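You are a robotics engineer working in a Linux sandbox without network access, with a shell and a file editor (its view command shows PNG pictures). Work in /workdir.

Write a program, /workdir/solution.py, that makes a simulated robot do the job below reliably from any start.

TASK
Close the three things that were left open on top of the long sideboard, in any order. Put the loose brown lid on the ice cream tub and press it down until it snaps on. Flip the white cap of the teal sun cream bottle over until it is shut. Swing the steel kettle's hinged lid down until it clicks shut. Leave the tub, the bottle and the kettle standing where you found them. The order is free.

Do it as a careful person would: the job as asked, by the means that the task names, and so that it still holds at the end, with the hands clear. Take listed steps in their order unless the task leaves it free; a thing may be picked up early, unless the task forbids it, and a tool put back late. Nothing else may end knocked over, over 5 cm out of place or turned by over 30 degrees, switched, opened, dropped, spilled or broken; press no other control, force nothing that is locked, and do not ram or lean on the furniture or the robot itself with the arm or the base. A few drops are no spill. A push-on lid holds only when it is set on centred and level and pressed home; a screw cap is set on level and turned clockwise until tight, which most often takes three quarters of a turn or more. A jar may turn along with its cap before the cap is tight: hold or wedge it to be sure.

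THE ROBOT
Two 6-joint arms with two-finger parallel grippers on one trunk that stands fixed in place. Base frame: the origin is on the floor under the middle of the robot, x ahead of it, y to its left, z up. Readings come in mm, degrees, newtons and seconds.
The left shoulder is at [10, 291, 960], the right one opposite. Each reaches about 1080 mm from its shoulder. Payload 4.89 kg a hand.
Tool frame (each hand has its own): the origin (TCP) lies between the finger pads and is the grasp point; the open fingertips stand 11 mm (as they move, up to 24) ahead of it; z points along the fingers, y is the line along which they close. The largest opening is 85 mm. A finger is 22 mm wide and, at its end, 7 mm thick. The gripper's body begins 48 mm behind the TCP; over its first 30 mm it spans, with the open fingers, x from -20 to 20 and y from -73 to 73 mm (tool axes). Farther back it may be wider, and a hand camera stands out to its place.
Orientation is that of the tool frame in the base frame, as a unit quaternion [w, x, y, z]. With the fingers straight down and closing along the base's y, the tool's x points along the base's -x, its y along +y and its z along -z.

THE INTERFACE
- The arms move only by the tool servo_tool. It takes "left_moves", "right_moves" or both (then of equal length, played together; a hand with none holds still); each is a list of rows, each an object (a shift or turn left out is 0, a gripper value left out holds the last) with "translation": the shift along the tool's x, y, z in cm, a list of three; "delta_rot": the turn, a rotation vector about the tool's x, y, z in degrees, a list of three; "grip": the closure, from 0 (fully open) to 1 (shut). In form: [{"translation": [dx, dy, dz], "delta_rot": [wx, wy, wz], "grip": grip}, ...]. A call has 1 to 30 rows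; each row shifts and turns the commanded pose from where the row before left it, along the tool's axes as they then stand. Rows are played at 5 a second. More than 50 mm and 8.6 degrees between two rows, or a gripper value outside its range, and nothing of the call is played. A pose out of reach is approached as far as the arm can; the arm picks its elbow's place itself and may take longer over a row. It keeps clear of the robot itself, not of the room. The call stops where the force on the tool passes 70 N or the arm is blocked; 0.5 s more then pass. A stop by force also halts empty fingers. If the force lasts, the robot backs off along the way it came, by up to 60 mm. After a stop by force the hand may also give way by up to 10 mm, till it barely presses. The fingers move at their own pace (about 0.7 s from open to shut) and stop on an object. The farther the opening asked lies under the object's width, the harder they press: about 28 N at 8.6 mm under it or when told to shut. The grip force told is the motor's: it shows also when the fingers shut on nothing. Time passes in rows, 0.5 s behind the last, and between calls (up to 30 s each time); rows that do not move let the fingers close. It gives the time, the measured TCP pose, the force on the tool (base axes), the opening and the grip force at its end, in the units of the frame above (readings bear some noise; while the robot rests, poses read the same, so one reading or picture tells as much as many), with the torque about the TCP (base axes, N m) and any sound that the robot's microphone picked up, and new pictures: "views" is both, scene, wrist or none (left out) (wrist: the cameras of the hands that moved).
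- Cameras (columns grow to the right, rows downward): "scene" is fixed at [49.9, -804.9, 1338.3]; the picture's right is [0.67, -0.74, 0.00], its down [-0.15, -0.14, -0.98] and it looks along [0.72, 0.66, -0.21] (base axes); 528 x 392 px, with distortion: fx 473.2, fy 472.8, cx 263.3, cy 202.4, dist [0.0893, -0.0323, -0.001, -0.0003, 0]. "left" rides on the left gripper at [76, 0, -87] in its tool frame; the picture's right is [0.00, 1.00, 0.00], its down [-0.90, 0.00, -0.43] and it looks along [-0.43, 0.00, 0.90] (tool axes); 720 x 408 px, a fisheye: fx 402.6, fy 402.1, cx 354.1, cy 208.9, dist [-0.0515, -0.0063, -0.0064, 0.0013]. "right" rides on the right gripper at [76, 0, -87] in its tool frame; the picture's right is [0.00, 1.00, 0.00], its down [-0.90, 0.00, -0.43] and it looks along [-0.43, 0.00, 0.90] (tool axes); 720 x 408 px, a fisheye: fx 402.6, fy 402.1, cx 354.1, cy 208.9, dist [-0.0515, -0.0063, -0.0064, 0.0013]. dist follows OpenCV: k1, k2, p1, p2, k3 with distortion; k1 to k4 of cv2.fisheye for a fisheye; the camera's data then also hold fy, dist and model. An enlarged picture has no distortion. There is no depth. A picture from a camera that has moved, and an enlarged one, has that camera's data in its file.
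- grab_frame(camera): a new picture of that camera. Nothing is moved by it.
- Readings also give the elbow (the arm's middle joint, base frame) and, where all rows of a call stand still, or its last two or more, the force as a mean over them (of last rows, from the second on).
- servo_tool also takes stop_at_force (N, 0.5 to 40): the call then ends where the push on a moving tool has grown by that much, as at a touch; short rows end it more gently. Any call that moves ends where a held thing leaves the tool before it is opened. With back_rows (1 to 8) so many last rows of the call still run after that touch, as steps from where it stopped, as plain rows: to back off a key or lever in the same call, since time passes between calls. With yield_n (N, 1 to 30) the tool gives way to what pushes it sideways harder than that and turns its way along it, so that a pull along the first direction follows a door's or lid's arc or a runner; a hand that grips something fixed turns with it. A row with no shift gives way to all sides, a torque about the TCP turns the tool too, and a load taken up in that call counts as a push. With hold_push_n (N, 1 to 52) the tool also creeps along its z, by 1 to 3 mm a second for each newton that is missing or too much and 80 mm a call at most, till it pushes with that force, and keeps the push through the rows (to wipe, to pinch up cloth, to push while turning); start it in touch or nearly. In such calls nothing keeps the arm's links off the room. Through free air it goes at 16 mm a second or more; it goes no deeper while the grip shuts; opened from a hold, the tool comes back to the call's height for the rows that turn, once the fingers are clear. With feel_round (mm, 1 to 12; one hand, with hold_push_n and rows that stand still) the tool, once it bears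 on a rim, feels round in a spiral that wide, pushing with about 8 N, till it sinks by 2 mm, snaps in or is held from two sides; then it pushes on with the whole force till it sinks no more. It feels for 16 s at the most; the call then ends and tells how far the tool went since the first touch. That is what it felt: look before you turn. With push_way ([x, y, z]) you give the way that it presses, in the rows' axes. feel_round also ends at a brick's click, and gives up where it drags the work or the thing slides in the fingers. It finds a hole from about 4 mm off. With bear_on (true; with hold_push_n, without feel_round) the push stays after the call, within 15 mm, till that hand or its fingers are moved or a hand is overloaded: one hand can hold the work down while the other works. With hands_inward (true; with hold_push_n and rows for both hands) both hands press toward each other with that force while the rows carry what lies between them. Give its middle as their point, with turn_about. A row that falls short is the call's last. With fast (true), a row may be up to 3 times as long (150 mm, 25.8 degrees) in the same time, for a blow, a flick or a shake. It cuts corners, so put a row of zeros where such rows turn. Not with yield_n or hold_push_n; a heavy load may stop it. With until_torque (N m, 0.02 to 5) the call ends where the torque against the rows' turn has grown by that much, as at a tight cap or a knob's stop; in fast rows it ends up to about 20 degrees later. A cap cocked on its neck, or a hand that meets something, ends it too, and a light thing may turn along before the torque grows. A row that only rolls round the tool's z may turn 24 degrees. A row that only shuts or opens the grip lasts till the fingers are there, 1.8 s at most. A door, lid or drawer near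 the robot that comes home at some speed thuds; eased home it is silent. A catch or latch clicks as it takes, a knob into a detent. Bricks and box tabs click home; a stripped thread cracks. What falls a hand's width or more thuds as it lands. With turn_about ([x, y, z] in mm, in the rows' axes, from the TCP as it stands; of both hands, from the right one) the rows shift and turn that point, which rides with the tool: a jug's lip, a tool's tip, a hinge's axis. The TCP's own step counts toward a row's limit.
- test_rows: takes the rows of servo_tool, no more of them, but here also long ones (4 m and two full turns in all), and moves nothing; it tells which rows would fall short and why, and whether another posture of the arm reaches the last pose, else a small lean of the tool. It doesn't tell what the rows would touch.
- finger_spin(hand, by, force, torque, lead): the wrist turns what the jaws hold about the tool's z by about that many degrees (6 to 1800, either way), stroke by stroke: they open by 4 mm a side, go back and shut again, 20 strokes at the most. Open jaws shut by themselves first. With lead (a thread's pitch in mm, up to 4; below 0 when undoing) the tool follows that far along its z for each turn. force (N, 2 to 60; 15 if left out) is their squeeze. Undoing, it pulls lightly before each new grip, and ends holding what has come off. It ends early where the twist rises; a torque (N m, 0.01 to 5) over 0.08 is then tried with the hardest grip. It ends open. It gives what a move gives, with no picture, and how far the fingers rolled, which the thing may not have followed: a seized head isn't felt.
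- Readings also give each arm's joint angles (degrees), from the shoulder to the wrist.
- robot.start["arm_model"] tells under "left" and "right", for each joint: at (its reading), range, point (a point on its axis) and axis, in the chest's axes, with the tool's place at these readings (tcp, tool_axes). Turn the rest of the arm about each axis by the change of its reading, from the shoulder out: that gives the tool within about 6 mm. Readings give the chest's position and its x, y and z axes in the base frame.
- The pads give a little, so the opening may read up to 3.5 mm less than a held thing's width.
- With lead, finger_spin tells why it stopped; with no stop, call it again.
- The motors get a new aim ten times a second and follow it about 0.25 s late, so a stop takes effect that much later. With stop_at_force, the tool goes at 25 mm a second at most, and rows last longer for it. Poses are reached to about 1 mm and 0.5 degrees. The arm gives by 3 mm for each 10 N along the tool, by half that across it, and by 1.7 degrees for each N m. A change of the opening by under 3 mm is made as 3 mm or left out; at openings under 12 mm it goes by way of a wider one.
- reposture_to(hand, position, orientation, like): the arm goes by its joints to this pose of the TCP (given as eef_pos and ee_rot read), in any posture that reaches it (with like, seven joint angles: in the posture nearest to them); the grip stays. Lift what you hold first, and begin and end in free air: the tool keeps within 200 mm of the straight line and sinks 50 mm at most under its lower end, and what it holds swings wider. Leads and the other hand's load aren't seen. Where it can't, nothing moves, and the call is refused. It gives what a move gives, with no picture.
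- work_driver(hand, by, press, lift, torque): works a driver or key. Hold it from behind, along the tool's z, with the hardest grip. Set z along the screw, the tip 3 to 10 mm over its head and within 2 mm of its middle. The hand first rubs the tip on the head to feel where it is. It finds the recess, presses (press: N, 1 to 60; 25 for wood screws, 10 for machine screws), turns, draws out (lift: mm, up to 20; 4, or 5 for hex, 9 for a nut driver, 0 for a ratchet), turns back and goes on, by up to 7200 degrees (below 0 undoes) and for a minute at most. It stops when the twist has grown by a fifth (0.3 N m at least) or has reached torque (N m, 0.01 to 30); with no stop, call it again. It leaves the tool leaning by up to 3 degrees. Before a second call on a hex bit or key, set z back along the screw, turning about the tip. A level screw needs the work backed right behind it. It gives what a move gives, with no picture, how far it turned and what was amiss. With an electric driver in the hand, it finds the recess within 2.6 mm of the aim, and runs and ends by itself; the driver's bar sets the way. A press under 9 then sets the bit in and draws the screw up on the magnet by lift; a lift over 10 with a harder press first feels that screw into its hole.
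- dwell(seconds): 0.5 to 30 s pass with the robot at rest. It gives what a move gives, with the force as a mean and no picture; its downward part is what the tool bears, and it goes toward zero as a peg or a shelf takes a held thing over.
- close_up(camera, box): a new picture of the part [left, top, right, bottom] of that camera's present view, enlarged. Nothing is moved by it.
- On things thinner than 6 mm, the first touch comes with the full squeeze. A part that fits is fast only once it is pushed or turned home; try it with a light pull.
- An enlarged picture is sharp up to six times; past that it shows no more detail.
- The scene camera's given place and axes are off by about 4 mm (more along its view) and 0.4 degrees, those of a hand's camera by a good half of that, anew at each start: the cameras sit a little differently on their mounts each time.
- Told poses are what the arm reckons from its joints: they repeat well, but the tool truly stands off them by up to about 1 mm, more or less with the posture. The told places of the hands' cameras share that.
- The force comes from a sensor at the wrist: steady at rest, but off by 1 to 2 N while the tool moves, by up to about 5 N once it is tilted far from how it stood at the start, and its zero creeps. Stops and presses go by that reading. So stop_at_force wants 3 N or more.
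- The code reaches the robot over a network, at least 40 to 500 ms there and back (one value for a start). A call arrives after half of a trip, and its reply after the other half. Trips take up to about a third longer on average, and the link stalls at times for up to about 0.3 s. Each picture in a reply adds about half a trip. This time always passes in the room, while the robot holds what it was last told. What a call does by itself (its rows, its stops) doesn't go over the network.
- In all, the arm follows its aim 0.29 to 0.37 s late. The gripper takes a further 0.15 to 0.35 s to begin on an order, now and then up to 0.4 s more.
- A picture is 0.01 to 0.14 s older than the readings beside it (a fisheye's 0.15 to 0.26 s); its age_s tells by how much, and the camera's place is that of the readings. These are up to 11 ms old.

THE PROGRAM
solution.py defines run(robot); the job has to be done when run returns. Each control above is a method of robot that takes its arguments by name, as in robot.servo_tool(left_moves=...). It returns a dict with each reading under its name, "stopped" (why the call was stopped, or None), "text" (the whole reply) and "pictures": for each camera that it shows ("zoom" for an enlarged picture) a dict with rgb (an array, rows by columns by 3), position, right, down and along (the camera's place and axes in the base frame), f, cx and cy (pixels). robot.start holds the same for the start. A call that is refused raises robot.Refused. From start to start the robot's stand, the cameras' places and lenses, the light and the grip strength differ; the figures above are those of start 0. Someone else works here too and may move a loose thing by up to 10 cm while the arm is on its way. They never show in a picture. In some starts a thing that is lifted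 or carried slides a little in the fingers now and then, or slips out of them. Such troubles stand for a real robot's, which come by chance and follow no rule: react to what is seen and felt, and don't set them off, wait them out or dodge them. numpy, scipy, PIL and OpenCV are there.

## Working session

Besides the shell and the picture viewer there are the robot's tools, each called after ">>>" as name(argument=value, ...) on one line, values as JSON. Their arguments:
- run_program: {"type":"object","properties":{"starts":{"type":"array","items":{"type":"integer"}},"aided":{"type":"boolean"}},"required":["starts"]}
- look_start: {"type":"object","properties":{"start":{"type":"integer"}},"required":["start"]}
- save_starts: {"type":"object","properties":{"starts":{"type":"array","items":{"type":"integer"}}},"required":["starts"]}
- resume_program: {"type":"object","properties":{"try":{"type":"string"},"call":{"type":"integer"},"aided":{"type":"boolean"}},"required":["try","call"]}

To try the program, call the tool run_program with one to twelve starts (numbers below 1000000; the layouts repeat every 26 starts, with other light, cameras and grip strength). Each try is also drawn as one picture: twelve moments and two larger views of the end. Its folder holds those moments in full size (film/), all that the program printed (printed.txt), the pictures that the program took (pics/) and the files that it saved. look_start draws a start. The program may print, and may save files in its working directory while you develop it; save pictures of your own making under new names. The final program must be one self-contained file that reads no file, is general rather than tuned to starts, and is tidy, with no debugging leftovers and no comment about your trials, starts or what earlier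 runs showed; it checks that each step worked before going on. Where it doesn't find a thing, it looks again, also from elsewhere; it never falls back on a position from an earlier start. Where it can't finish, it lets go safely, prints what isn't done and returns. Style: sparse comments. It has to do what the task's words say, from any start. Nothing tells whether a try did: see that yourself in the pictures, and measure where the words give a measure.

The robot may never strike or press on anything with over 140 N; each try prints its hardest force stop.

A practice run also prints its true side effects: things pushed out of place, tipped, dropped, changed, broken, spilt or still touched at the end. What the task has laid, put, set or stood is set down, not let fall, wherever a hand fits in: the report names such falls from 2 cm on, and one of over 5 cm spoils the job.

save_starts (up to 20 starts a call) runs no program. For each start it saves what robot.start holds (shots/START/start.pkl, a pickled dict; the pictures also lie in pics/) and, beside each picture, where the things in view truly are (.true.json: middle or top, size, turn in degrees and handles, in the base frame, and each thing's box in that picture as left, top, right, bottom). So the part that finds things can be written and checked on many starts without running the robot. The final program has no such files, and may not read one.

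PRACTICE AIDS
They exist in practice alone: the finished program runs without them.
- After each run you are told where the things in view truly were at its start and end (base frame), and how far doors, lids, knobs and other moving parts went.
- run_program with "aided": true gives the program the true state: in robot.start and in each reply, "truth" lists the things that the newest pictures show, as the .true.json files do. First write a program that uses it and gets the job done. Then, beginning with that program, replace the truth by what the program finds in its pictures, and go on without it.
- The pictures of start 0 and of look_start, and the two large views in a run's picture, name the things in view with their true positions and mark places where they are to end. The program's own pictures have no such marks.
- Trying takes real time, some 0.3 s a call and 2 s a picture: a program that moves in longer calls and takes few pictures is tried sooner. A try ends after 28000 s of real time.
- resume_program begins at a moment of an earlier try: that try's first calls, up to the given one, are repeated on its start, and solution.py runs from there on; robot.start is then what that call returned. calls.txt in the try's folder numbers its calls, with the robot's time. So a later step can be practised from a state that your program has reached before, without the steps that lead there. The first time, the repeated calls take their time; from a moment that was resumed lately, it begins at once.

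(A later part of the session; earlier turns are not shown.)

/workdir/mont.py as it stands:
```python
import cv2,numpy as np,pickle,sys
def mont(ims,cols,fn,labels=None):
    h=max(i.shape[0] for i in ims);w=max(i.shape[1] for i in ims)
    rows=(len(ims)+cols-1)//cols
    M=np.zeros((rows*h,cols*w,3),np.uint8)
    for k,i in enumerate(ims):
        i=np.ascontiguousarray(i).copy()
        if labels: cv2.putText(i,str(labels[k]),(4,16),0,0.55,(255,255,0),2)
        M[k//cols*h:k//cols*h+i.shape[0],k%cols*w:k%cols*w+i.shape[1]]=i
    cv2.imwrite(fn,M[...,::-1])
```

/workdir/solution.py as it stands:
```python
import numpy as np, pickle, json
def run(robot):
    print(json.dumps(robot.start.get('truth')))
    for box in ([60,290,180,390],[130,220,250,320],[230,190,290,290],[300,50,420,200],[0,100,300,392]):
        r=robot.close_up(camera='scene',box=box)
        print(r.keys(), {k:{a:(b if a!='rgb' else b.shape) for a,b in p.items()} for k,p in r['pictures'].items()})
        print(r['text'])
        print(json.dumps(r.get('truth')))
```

View /workdir/v/a.png

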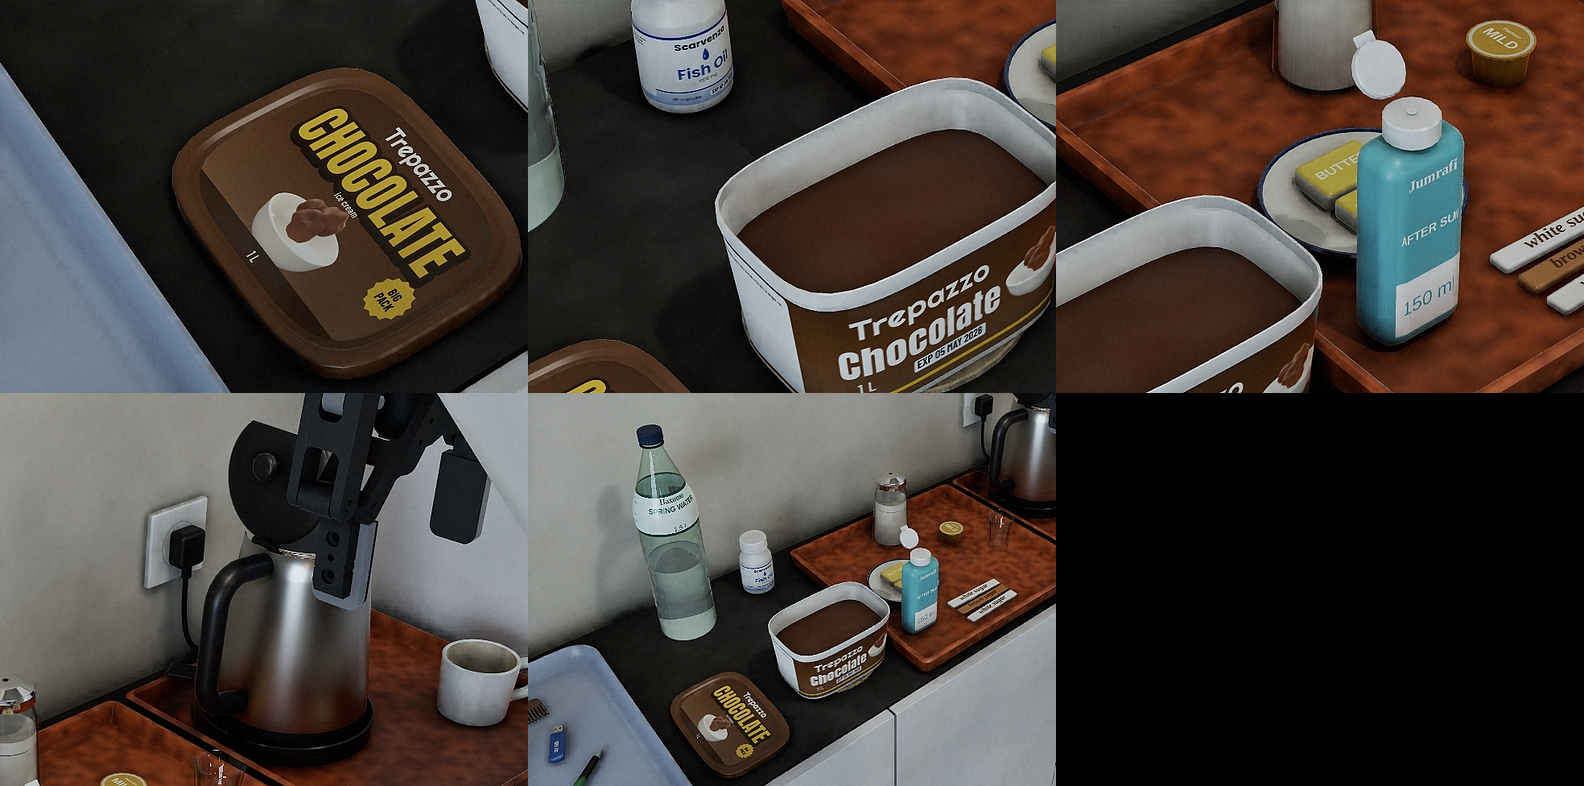

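View /workdir/runs/004_start16/film.png

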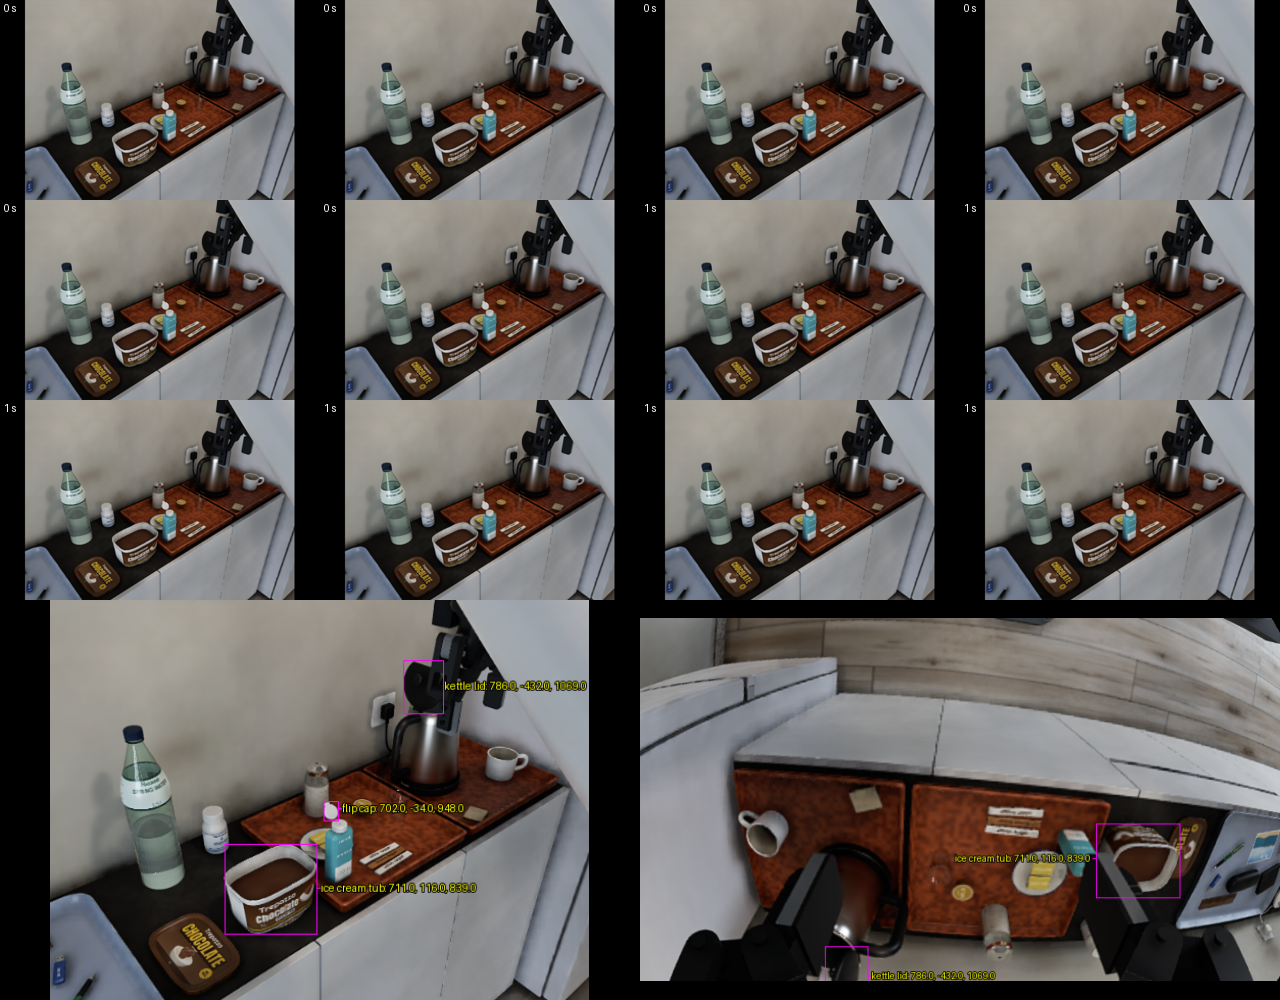

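```bash
cd /workdir; mkdir -p dev; cat > dev/base.py <<'E'
import numpy as np, cv2, pickle, json
from scipy.spatial.transform import Rotation as Rot

UP = np.array([0., 0., 1.])
DOWN_TOOL = np.diag([-1., 1., -1.])

def rot(axis, deg):
    return Rot.from_euler(axis, deg, degrees=True).as_matrix()

def tool(yaw=0., pitch=0., roll=0.):
    """Fingers down, raised by pitch toward the heading yaw, rolled about their own axis."""
    return rot('z', yaw) @ rot('y', -pitch) @ DOWN_TOOL @ rot('z', roll)

CAM_P = np.array([76., 0, -87]); CAM_A = np.array([-.4305, 0, .9026])

class Bot:
    def __init__(s, robot):
        s.r = robot; s.last = dict(robot.start); s.log = []
    def upd(s, r):
        s.last.update({k: v for k, v in r.items() if k != 'pictures'}); return r
    def pose(s, h):
        w, x, y, z = s.last[h + '_ee_rot']
        return np.array(s.last[h + '_eef_pos'], float), Rot.from_quat([x, y, z, w]).as_matrix()
    def rows(s, h, way, step=40., turn=8., grip=None):
        p, R = s.pose(h); out = []
        for q, Q in way:
            q = p if q is None else np.asarray(q, float); Q = R if Q is None else Q
            w = Rot.from_matrix(R.T @ Q).as_rotvec()
            n = max(1, int(np.ceil(max(np.linalg.norm(q - p) / step, np.degrees(np.linalg.norm(w)) / turn))))
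            d = (q - p) / n; D = Rot.from_rotvec(w / n).as_matrix()
            for i in range(n):
                out.append({'translation': (R.T @ d / 10).tolist(), 'delta_rot': np.degrees(w / n).tolist()})
                R = R @ D
            p = q
        if grip is not None: out[0]['grip'] = float(grip)
        return out
    def path(s, h, way, step=40., turn=8., grip=None, rest=0, **kw):
        rows = s.rows(h, way, step, turn, grip) + [{}] * rest
        for i in range(0, len(rows), 30):
            r = s.upd(s.r.servo_tool(**{h + '_moves': rows[i:i + 30]}, **kw))
            if r['stopped']: break
        return r
    def go(s, h, p=None, R=None, **kw):
        return s.path(h, [(p, R)], **kw)
    def show(s, h, r, tag=''):
        extra = [l for l in r['text'].split('\n') if not l.startswith(('left_', 'right_', 'chest', 'clock'))]
        print(tag, 't', r.get('clock'), r[h + '_eef_pos'], 'F', r[h + '_force'], 'op', r[h + '_opening'], 'q', r[h + '_joint angles'], r['stopped'], extra)
    def view(s, h, target, dist, R, **kw):
        p = np.asarray(target, float) - R @ (CAM_P + dist * CAM_A)
        return s.go(h, p, R, rest=2, **kw)
    def pic(s, cam, box=None, tag=''):
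        r = s.r.grab_frame(camera=cam) if box is None else s.r.close_up(camera=cam, box=[int(b) for b in box])
        p = list(r['pictures'].values())[0]
        p['cam'] = cam; p['tag'] = tag; p['truth'] = r.get('truth'); p['box'] = box
        if cam != 'scene': p['pose'] = s.pose(cam)
        s.log.append(p); return p
    def dump(s):
        pickle.dump(s.log, open('log.pkl', 'wb'))

def things(t):
    return {x['name']: x for x in t}
def frame(robot):
    T = things(robot.start['truth'])
    tub = np.array(T['ice cream tub']['centre']); k = np.array(T['kettle lid']['pivot'])
    d = k - tub
    yaw = np.degrees(np.arctan2(d[1], d[0]) - np.arctan2(-528., 130.))
    Rz = rot('z', yaw)
    return yaw, lambda u, v, z: np.array([tub[0], tub[1], 0]) + Rz @ np.array([u, v, z], float)
E
cat > dev/e1.py <<'E'
def run(robot):
    b=Bot(robot); yaw,W=frame(robot); print(yaw)
    try:
        for h,t,d,R in [('left',W(0,80,830),450,tool(yaw,-10)),('left',W(0,170,795),300,tool(yaw,-20)),('left',W(0,0,884),260,tool(yaw,-20)),
                    ('left',W(-20,170,795),230,tool(yaw,35)),
                    ('right',W(130,-570,1040),380,tool(yaw,20)),('right',W(130,-570,1040),330,tool(yaw,50)),('right',W(130,-570,1040),330,tool(yaw-30,40))]:
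            r=b.view(h,t,d,R); b.show(h,r)
            p=b.pic(h); print([ (x['name'],x['centre'],x.get('size'),x.get('yaw'),x.get('foot_top_z')) for x in p['truth']])
            b.pic(h,[180,100,540,304])
        b.go('left',[400,300,1250],tool())
        for h,t,d,R in [('right',W(-20,-150,930),300,tool(yaw,0)),('right',W(-20,-150,930),200,tool(yaw,-10)),('right',W(-20,-150,930),200,tool(yaw+60,35))]:
            r=b.view(h,t,d,R); b.show(h,r)
            p=b.pic(h); print([ (x['name'],x['centre'],x.get('size'),x.get('yaw'),x.get('foot_top_z')) for x in p['truth']])
            b.pic(h,[240,140,480,276])
    finally: b.dump()
E
cat dev/base.py dev/e1.py > solution.py
```

```text
(no output)
```

>>> run_program(starts=[24], aided=true)

```text
start 24: the program ran to its end; ended at 37 s after 31 calls; force stops 0; side effects: none; picture: runs/005_start24/film.png
truly, at the start (base frame, mm): ice cream tub middle [737.0, 196.0, 839.0], turned -90.0 degrees; flip cap middle [742.0, 46.0, 948.0], turned to 130.0 degrees (shut 0.0, open 130.0); kettle lid middle [863.0, -342.0, 1069.0], turned to 81.8 degrees (shut 0.0, open 82.0)
truly, at the end (base frame, mm): ice cream tub middle [737.0, 196.0, 839.0], turned -90.0 degrees; flip cap middle [742.0, 46.0, 948.0], turned to 130.0 degrees (shut 0.0, open 130.0); sun cream bottle middle [716.0, 46.0, 866.0], turned -90.0 degrees; sugar stick middle [694.0, -74.0, 800.0], turned -90.0 degrees; sugar stick middle [673.0, -74.0, 800.0], turned -88.0 degrees; sugar stick middle [715.0, -74.0, 800.0], turned -92.0 degrees; portion pack middle [787.0, 1.0, 812.0], turned -90.0 degrees; saucer middle [806.0, 1.0, 804.0], turned 180.0 degrees; portion pack middle [824.0, 0.0, 812.0], turned -90.0 degrees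; sugar tray middle [810.0, -80.0, 804.0], turned -90.0 degrees; shot glass middle [784.0, -204.0, 830.0], turned 180.0 degrees; sugar pourer middle [930.0, -75.0, 864.0], turned 180.0 degrees; coffee capsule middle [855.0, -155.0, 810.0], turned 180.0 degrees; round table mat middle [757.0, 191.0, 792.0], turned 180.0 degrees; lid middle [972.0, 179.0, 880.0], turned -90.0 degrees; pill bottle middle [972.0, 179.0, 838.0], turned -90.0 degrees
truly, parts that move: flip cap turns from 0 (shut) to 130 (open) degrees: 130 at the start, 130 to 130 on the way, 130 at the end; kettle lid turns from 0 (shut) to 82 (open) degrees: 81.8 at the start, 81.8 to 81.8 on the way, 81.8 at the end; china drawer slides from 0 (shut) to 303 (open) mm: 0 at the start, 0 to 0 on the way, 0 at the end; kettle switch turns from 0 (shut) to 14 (open) degrees: 0 at the start, 0 to 0 on the way, 0 at the end
], [56.0, 34.0, 138.0], -90.0, [797.0, 935.0]), ('portion pack', [787.0, 1.0, 812.0], [48.0, 34.0, 14.0], -90.0, [804.0, 819.0]), ('portion pack', [824.0, 0.0, 812.0], [48.0, 34.0, 14.0], -90.0, [804.0, 819.0]), ('saucer', [806.0, 1.0, 804.0], [120.0, 114.0, 14.0], 180.0, [797.0, 811.0]), ('sugar stick', [715.0, -74.0, 800.0], [105.0, 16.0, 6.0], -92.0, [797.0, 803.0]), ('sugar stick', [694.0, -74.0, 800.0], [105.0, 16.0, 6.0], -90.0, [797.0, 803.0]), ('sugar stick', [673.0, -74.0, 800.0], [105.0, 16.0, 6.0], -88.0, [797.0, 803.0]), ('sugar tray', [810.0, -80.0, 804.0], [375.0, 360.0, 28.0], -90.0, [790.0, 818.0]), ('round table mat', [757.0, 191.0, 792.0], [150.0, 150.0, 5.0], 180.0, [790.0, 795.0]), ('sugar pourer', [930.0, -75.0, 864.0], [68.0, 68.0, 135.0], 180.0, [797.0, 932.0]), ('lid', [972.0, 179.0, 880.0], [44.0, 44.0, 18.0], -90.0, [871.0, 889.0]), ('coffee capsule', [855.0, -155.0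, 810.0], [43.0, 41.0, 27.0], 180.0, [797.0, 824.0]), ('shot glass', [784.0, -204.0, 830.0], [48.0, 48.0, 65.0], 180.0, [797.0, 862.0])]
 t 36.5 [684.8, -7.1, 1000.9] F [-0.3, 0.7, 1.9] op 85.3 q [15.5, 25.2, 0.0, 93.9, 145.9, 66.6, -38.4] None ["right joints allow a turn about the tool's z of: [210.0, -130.0]"]
[('ice cream tub', [737.0, 196.0, 839.0], [163.0, 112.0, 89.0], -90.0, [795.0, 884.0]), ('flip cap', [742.0, 46.0, 948.0], None, None, None), ('kettle lid', [863.0, -342.0, 1069.0], None, None, None), ('sun cream bottle', [716.0, 46.0, 866.0], [56.0, 34.0, 138.0], -90.0, [797.0, 935.0]), ('sugar stick', [694.0, -74.0, 800.0], [105.0, 16.0, 6.0], -90.0, [797.0, 803.0]), ('sugar stick', [673.0, -74.0, 800.0], [105.0, 16.0, 6.0], -88.0, [797.0, 803.0]), ('sugar stick', [715.0, -74.0, 800.0], [105.0, 16.0, 6.0], -92.0, [797.0, 803.0]), ('portion pack', [787.0, 1.0, 812.0], [48.0, 34.0, 14.0], -90.0, [804.0, 819.0]), ('saucer', [806.0, 1.0, 804.0], [120.0, 114.0, 14.0], 180.0, [797.0, 811.0]), ('portion pack', [824.0, 0.0, 812.0], [48.0, 34.0, 14.0], -90.0, [804.0, 819.0]), ('sugar tray', [810.0, -80.0, 804.0], [375.0, 360.0, 28.0], -90.0, [790.0, 818.0]), ('shot glass', [784.0, -204.0, 830.0], [48.0, 48.0, 65.0], 180.0, [797.0, 862.0]), ('sugar pourer', [930.0, -75.0, 864.0], [68.0, 68.0, 135.0], 180.0, [797.0, 932.0]), ('coffee capsule', [855.0, -155.0, 810.0], [43.0, 41.0, 27.0], 180.0, [797.0, 824.0]), ('round table mat', [757.0, 191.0, 792.0], [150.0, 150.0, 5.0], 180.0, [790.0, 795.0]), ('lid', [972.0, 179.0, 880.0], [44.0, 44.0, 18.0], -90.0, [871.0, 889.0])]
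```

```bash
cd /workdir; ls runs/005_start24; cut -c1-1500 runs/005_start24/printed.txt | head -13; python3 -c "
from mont import *
L=pickle.load(open('runs/005_start24/log.pkl','rb'))
for p in L[:2]: print({k:v for k,v in p.items() if k not in('rgb','truth')},p['rgb'].shape)
mont([p['rgb'][::-1,::-1] for p in L[:8]],2,'v/a.png')
mont([p['rgb'][::-1,::-1] for p in L[8:14]],2,'v/b.png')
mont([p['rgb'][::-1,::-1] for p in L[14:]],2,'v/c.png')
"
```

```text
calls.txt
film
film.png
log.pkl
pics
printed.txt
solution.py
-0.33196945179978155
 t 3.2 [677.1, 276.8, 1164.7] F [-0.2, 0.4, -0.2] op 85.3 q [0.9, 24.7, 0.0, 54.3, 69.1, 90.0, 0.8] None ["left joints allow a turn about the tool's z of: [170.0, -170.0]"]
[('ice cream tub', [737.0, 196.0, 839.0], [163.0, 112.0, 89.0], -90.0, [795.0, 884.0]), ('flip cap', [742.0, 46.0, 948.0], None, None, None), ('kettle lid', [863.0, -342.0, 1069.0], None, None, None), ('lid', [958.0, 315.0, 1118.0], [32.0, 32.0, 16.0], -90.0, [1110.0, 1126.0]), ('big water bottle', [958.0, 315.0, 956.0], [86.0, 86.0, 333.0], -90.0, [790.0, 1123.0]), ('sun cream bottle', [716.0, 46.0, 866.0], [56.0, 34.0, 138.0], -90.0, [797.0, 935.0]), ('lid', [738.0, 366.0, 795.0], [175.0, 120.0, 10.0], 180.0, [790.0, 799.0]), ('round table mat', [757.0, 191.0, 792.0], [150.0, 150.0, 5.0], 180.0, [790.0, 795.0]), ('lid', [972.0, 179.0, 880.0], [44.0, 44.0, 18.0], -90.0, [871.0, 889.0])]
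 t 6.5 [750.7, 365.2, 985.6] F [-0.1, 0.9, 0.2] op 85.3 q [-5.9, 41.1, 0.0, 53.8, 74.9, 92.0, -6.0] None ["left joints allow a turn about the tool's z of: [170.0, -180.0]"]
[('ice cream tub', [737.0, 196.0, 839.0], [163.0, 112.0, 89.0], -90.0, [795.0, 884.0]), ('flip cap', [742.0, 46.0, 948.0], None, None, None), ('kettle lid', [863.0, -342.0, 1069.0], None, None, None), ('lid', [738.0, 366.0, 795.0], [175.0, 120.0, 10.0], 180.0, [790.0, 799.0]), ('big water bottle', [958.0, 315.0, 956.0], [86.0, 86.0, 333.0], -90.0, [790.0, 1123.0]), ('lid', [958.0, 315.0, 1118.0], [32.0, 32.0, 16.0], -90.0, [1110.0, 1126.0]), ('round table mat', [757.0, 191.0, 792.0], [150.0, 150.0, 5.0], 180.0, [790.0, 795.0]), ('pen', [754.0, 566.0, 799.0], [142.0, 12.0, 10.0], -50.0, [794.0, 804.0]), ('usb stick', [844.0, 555.0, 798.0], [58.0, 18.0, 9.0], -20.0, [794.0, 803.0]), ('lid', [972.0, 179.0, 880.0], [44.0, 44.0, 18.0], -90.0, [871.0, 889.0]), ('pill bottle', [972.0, 179.0, 838.0], [52.0, 52.0, 96.0], -90.0, [790.0, 886.0]), ('sun cream bottle', [716.0, 46.0, 866.0], [56.0, 34.0, 138.0], -90.0, [797.0, 935.0]), ('comb', [920.0, 635.0, 796.0], [175.0, 40.0, 4.0], -86.0, [794.0, 798.0]), ('glasses case', [835.0, 695.0, 814.0], [159.0, 64.0, 40.0], -80.0, [793.0, 835.0]), ('china drawer', [742.0, 603.0, 676.0], None, None, None), ('portion pack', [787.0, 1.0, 812.0], [48.0, 34.0, 14.0], -90.0, [804.0, 819.0])]
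 t 9.6 [753.1, 195.7, 1034.9] F [0.1, 1.0, -0.2] op 85.3 q [6.6, 47.6, 0.0, 35.2, 62.8, 87.8, 5.8] None ["left joints allow a turn about the tool's z of: [180.0, -170.0]"]
[('ice cream tub', [737.0, 196.0, 839.0], [163.0, 112.0, 89.0], -90.0, [795.0, 884.0]), ('flip cap', [742.0, 46.0, 948.0], None, None, None), ('kettle lid', [863.0, -342.0, 1069.0], None, None, None), ('sun cream bottle', [716.0, 46.0, 866.0], [56.0, 34.0, 138.0], -90.0, [797.0, 935.0]), ('round table mat', [757.0, 191.0, 792.0], [150.0, 150.0, 5.0], 180.0, [790.0, 795.0]), ('lid', [958.0, 315.0, 1118.0], [32.0, 32.0, 16.0], -90.0, [1110.0, 1126.0]), ('big water bottle', [958.0, 315.0, 956.0], [86.0, 86.0, 333.0], -90.0, [790.0, 1123.0]), ('lid', [972.0, 179.0, 880.0], [44.0, 44.0, 18.0], -90.0, [871.0, 889.0]), ('lid', [738.0, 366.0, 795.0], [175.0, 120.0, 10.0], 180.0, [790.0, 799.0]), ('portion pack', [787.0, 1.0, 812.0], [48.0, 34.0, 14.0], -90.0, [804.0, 819.0]), ('pill bottle', [972.0, 179.0, 838.0], [52.0, 52.0, 96.0], -90.0, [790.0, 886.0]), ('portion pack', [824.0, 0.0, 812.0], [48.0, 34.0, 14.0], -90.0, [804.0, 819.0]), ('saucer', [806.0, 1.0, 804.0], [120.0, 114.0, 14.0], 180.0, [797.0, 811.0]), ('sugar stick', [715.0, -74.0, 800.0], [105.0, 16.0, 6.0], -92.0, [797.0, 803.0]), ('sugar stick', [694.0, -74.0, 800.0], [105.0, 16.0, 6.0], -90.0, [797.0, 803.0]), ('sugar stick', [673.0, -74.0, 800.0], [105.0, 16.0, 6.0], -88.0, [797.0, 803.0])]
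 t 13.1 [630.3, 367.3, 880.5] F [1.2, -1.5, -0.4] op 85.3 q [-11.1, 18.7, 0.0, 131.6, 184.8, 83.5, -9.3] None ["left joints allow a turn about the tool's z of: [160.0, -180.0]"]
[('ice cream tub', [737.0, 196.0, 839.0], [163.0, 112.0, 89.0], -90.0, [795.0, 884.0]), ('flip cap', [742.0, 46.0, 948.0], None, None, None), ('kettle lid', [863.0, -342.0, 1069.0], None, None, None), ('lid', [738.0, 366.0, 795.0], [175.0, 120.0, 10.0], 180.0, [790.0, 799.0]), ('round table mat', [757.0, 191.0, 792.0], [150.0, 150.0, 5.0], 180.0, [790.0, 795.0]), ('pen', [754.0, 566.0, 799.0], [142.0, 12.0, 10.0], -50.0, [794.0, 804.0]), ('usb stick', [844.0, 555.0, 798.0], [58.0, 18.0, 9.0], -20.0, [794.0, 803.0]), ('china drawer', [742.0, 603.0, 676.0], None, None, None), ('sun cream bottle', [716.0, 46.0, 866.0], [56.0, 34.0, 138.0], -90.0, [797.0, 935.0]), ('big water bottle', [958.0, 315.0, 956.0], [86.0, 86.0, 333.0], -90.0, [790.0, 1123.0]), ('lid', [972.0, 179.0, 880.0], [44.0, 44.0, 18.0], -90.0, [871.0, 889.0]), ('glasses case', [835.0, 695.0, 814.0], [159.0, 64.0, 40.0], -80.0, [793.0, 835.0]), ('pill bottle', [972.0, 179.0, 838.0], [52.0, 52.0, 96.0], -90.0, [790.0, 886.0]), ('comb', [920.0, 635.0, 796.0], [175.0, 40.0, 4.0], -86.0, [794.0, 798.0]), ('portion pack', [787.0, 1.0, 812.0], [48.0, 34.0, 14.0], -90.0, [804.0, 819.0]), ('odds and ends tray', [805.0, 726.0, 805.0], [540.0, 380.0, 30.0], -90.0, [790.0, 820.0])]
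 t 16.7 [693.7, -374.1, 1250.6] F [0.2, 0.5, 0.0] op 85.3 q [-9.2, 7.5, 0.0, 73.3, 100.6, 87.1, -8.1] None ["right joints allow a turn about the tool's z of: [180.0, -160.0]"]
[('ice cream tub', [737.0, 196.0, 839.0], [163.0, 112.0, 89.0], -90.0, [795.0, 884.0]), ('flip cap', [742.0, 46.0, 948.0], None, None, None), ('kettle lid', [863.0, -342.0, 1069.0], None, None, None), ('lid', [738.0, 366.0, 795.0], [175.0, 120.0, 10.0], 180.0, [790.0, 799.0]), ('round table mat', [757.0, 191.0, 792.0], [150.0, 150.0, 5.0], 180.0, [790.0, 795.0]), ('pen', [754.0, 566.0, 799.0], [142.0, 12.0, 10.0], -50.0, [794.0, 804.0]), ('usb stick', [844.0, 555.0, 798.0], [58.0, 18.0, 9.0], -20.0, [794.0, 803.0]), ('china drawer', [742.0, 603.0, 676.0], None, None, None), ('sun cream bottle', [716.0, 46.0, 866.0], [56.0, 34.0, 138.0], -90.0, [797.0, 935.0]), ('big water bottle', [958.0, 315.0, 956.0], [86.0, 86.0, 333.0], -90.0, [790.0, 1123.0]), ('lid', [972.0, 179.0, 880.0], [44.0, 44.0, 18.0], -90.0, [871.0, 889.0]), ('glasses case', [835.0, 695.0, 814.0], [159.0, 64.0, 40.0], -80.0, [793.0, 835.0]), ('pill bottle', [972.0, 179.0, 838.0], [52.0, 52.0, 96.0], -90.0, [790.0, 886.0]), ('comb', [920.0, 635.0, 796.0], [175.0, 40.0, 4.0], -86.0, [794.0, 798.0]), ('portion pack', [787.0, 1.0, 812.0], [48.0, 34.0, 14.0], -90.0, [804.0, 819.0]), ('odds and ends tray', [805.0, 726.0, 805.0], [540.0, 380.0, 30.0], -90.0, [790.0, 820.0])]
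 t 19.6 [659.6, -373.1, 1124.6] F [0.3, 2.4, -1.1] op 85.3 q [-12.2, -2.5, 0.0, 119.9, 166.8, 80.8, -7.8] None ["right joints allow a turn about the tool's z of: [180.0, -160.0]"]
[('ice cream tub', [737.0, 196.0, 839.0], [163.0, 112.0, 89.0], -90.0, [795.0, 884.0]), ('flip cap', [742.0, 46.0, 948.0], None, None, None), ('kettle lid', [863.0, -342.0, 1069.0], None, None, None), ('lid', [738.0, 366.0, 795.0], [175.0, 120.0, 10.0], 180.0, [790.0, 799.0]), ('round table mat', [757.0, 191.0, 792.0], [150.0, 150.0, 5.0], 180.0, [790.0, 795.0]), ('pen', [754.0, 566.0, 799.0], [142.0, 12.0, 10.0], -50.0, [794.0, 804.0]), ('usb stick', [844.0, 555.0, 798.0], [58.0, 18.0, 9.0], -20.0, [794.0, 803.0]), ('kettle', [863.0, -363.0, 911.0], [219.0, 156.0, 196.0], 90.0, [813.0, 1009.0]), ('tea bag', [673.0, -354.0, 801.0], None, None, None), ('china drawer', [742.0, 603.0, 676.0], None, None, None), ('sun cream bottle', [716.0, 46.0, 866.0], [56.0, 34.0, 138.0], -90.0, [797.0, 935.0]), ('big water bottle', [958.0, 315.0, 956.0], [86.0, 86.0, 333.0], -90.0, [790.0, 1123.0]), ('coffee cup', [743.0, -575.0, 829.0], [115.0, 76.0, 64.0], -120.0, [797.0, 861.0]), ('shot glass', [784.0, -204.0, 830.0], [48.0, 48.0, 65.0], 180.0, [797.0, 862.0]), ('kettle tray', [808.0, -459.0, 804.0], [360.0, 360.0, 28.0], -90.0, [790.0, 818.0]), ('kettle base', [865.0, -392.0, 808.0], [179.0, 179.0, 23.0], -80.0, [797.0, 820.0])]
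{'position': array([ 618.1,  276.2, 1264. ]), 'right': array([0.0022, 1.    , 0.0023]), 'down': array([ 0.9633, -0.0027,  0.2683]), 'along': array([ 0.2683,  0.0017, -0.9633]), 'f': 402.6, 'cx': 354.1, 'cy': 208.9, 'fy': 402.1, 'dist': array([-0.0515, -0.0063, -0.0064,  0.0013]), 'model': 'fisheye', 'age_s': 0.251, 'cam': 'left', 'tag': '', 'box': None, 'pose': (array([ 677.1,  276.8, 1164.7]), array([[-0.98485374,  0.00216689, -0.1733736 ],
       [ 0.00181875,  0.999996  ,  0.00216689],
       [ 0.1733776 ,  0.00181875, -0.98485374]]))} (408, 720, 3)
{'position': array([ 618. ,  276.2, 1263.9]), 'right': array([0.0022, 1.    , 0.0023]), 'down': array([ 0.9634, -0.0027,  0.2682]), 'along': array([ 0.2682,  0.0016, -0.9634]), 'f': 716.8, 'cx': 345.8, 'cy': 374.6, 'age_s': 0.243, 'cam': 'left', 'tag': '', 'box': [180, 100, 540, 304], 'pose': (array([ 677.1,  276.8, 1164.7]), array([[-0.98485374,  0.00216689, -0.1733736 ],
       [ 0.00181875,  0.999996  ,  0.00216689],
       [ 0.1733776 ,  0.00181875, -0.98485374]]))} (720, 720, 3)
```

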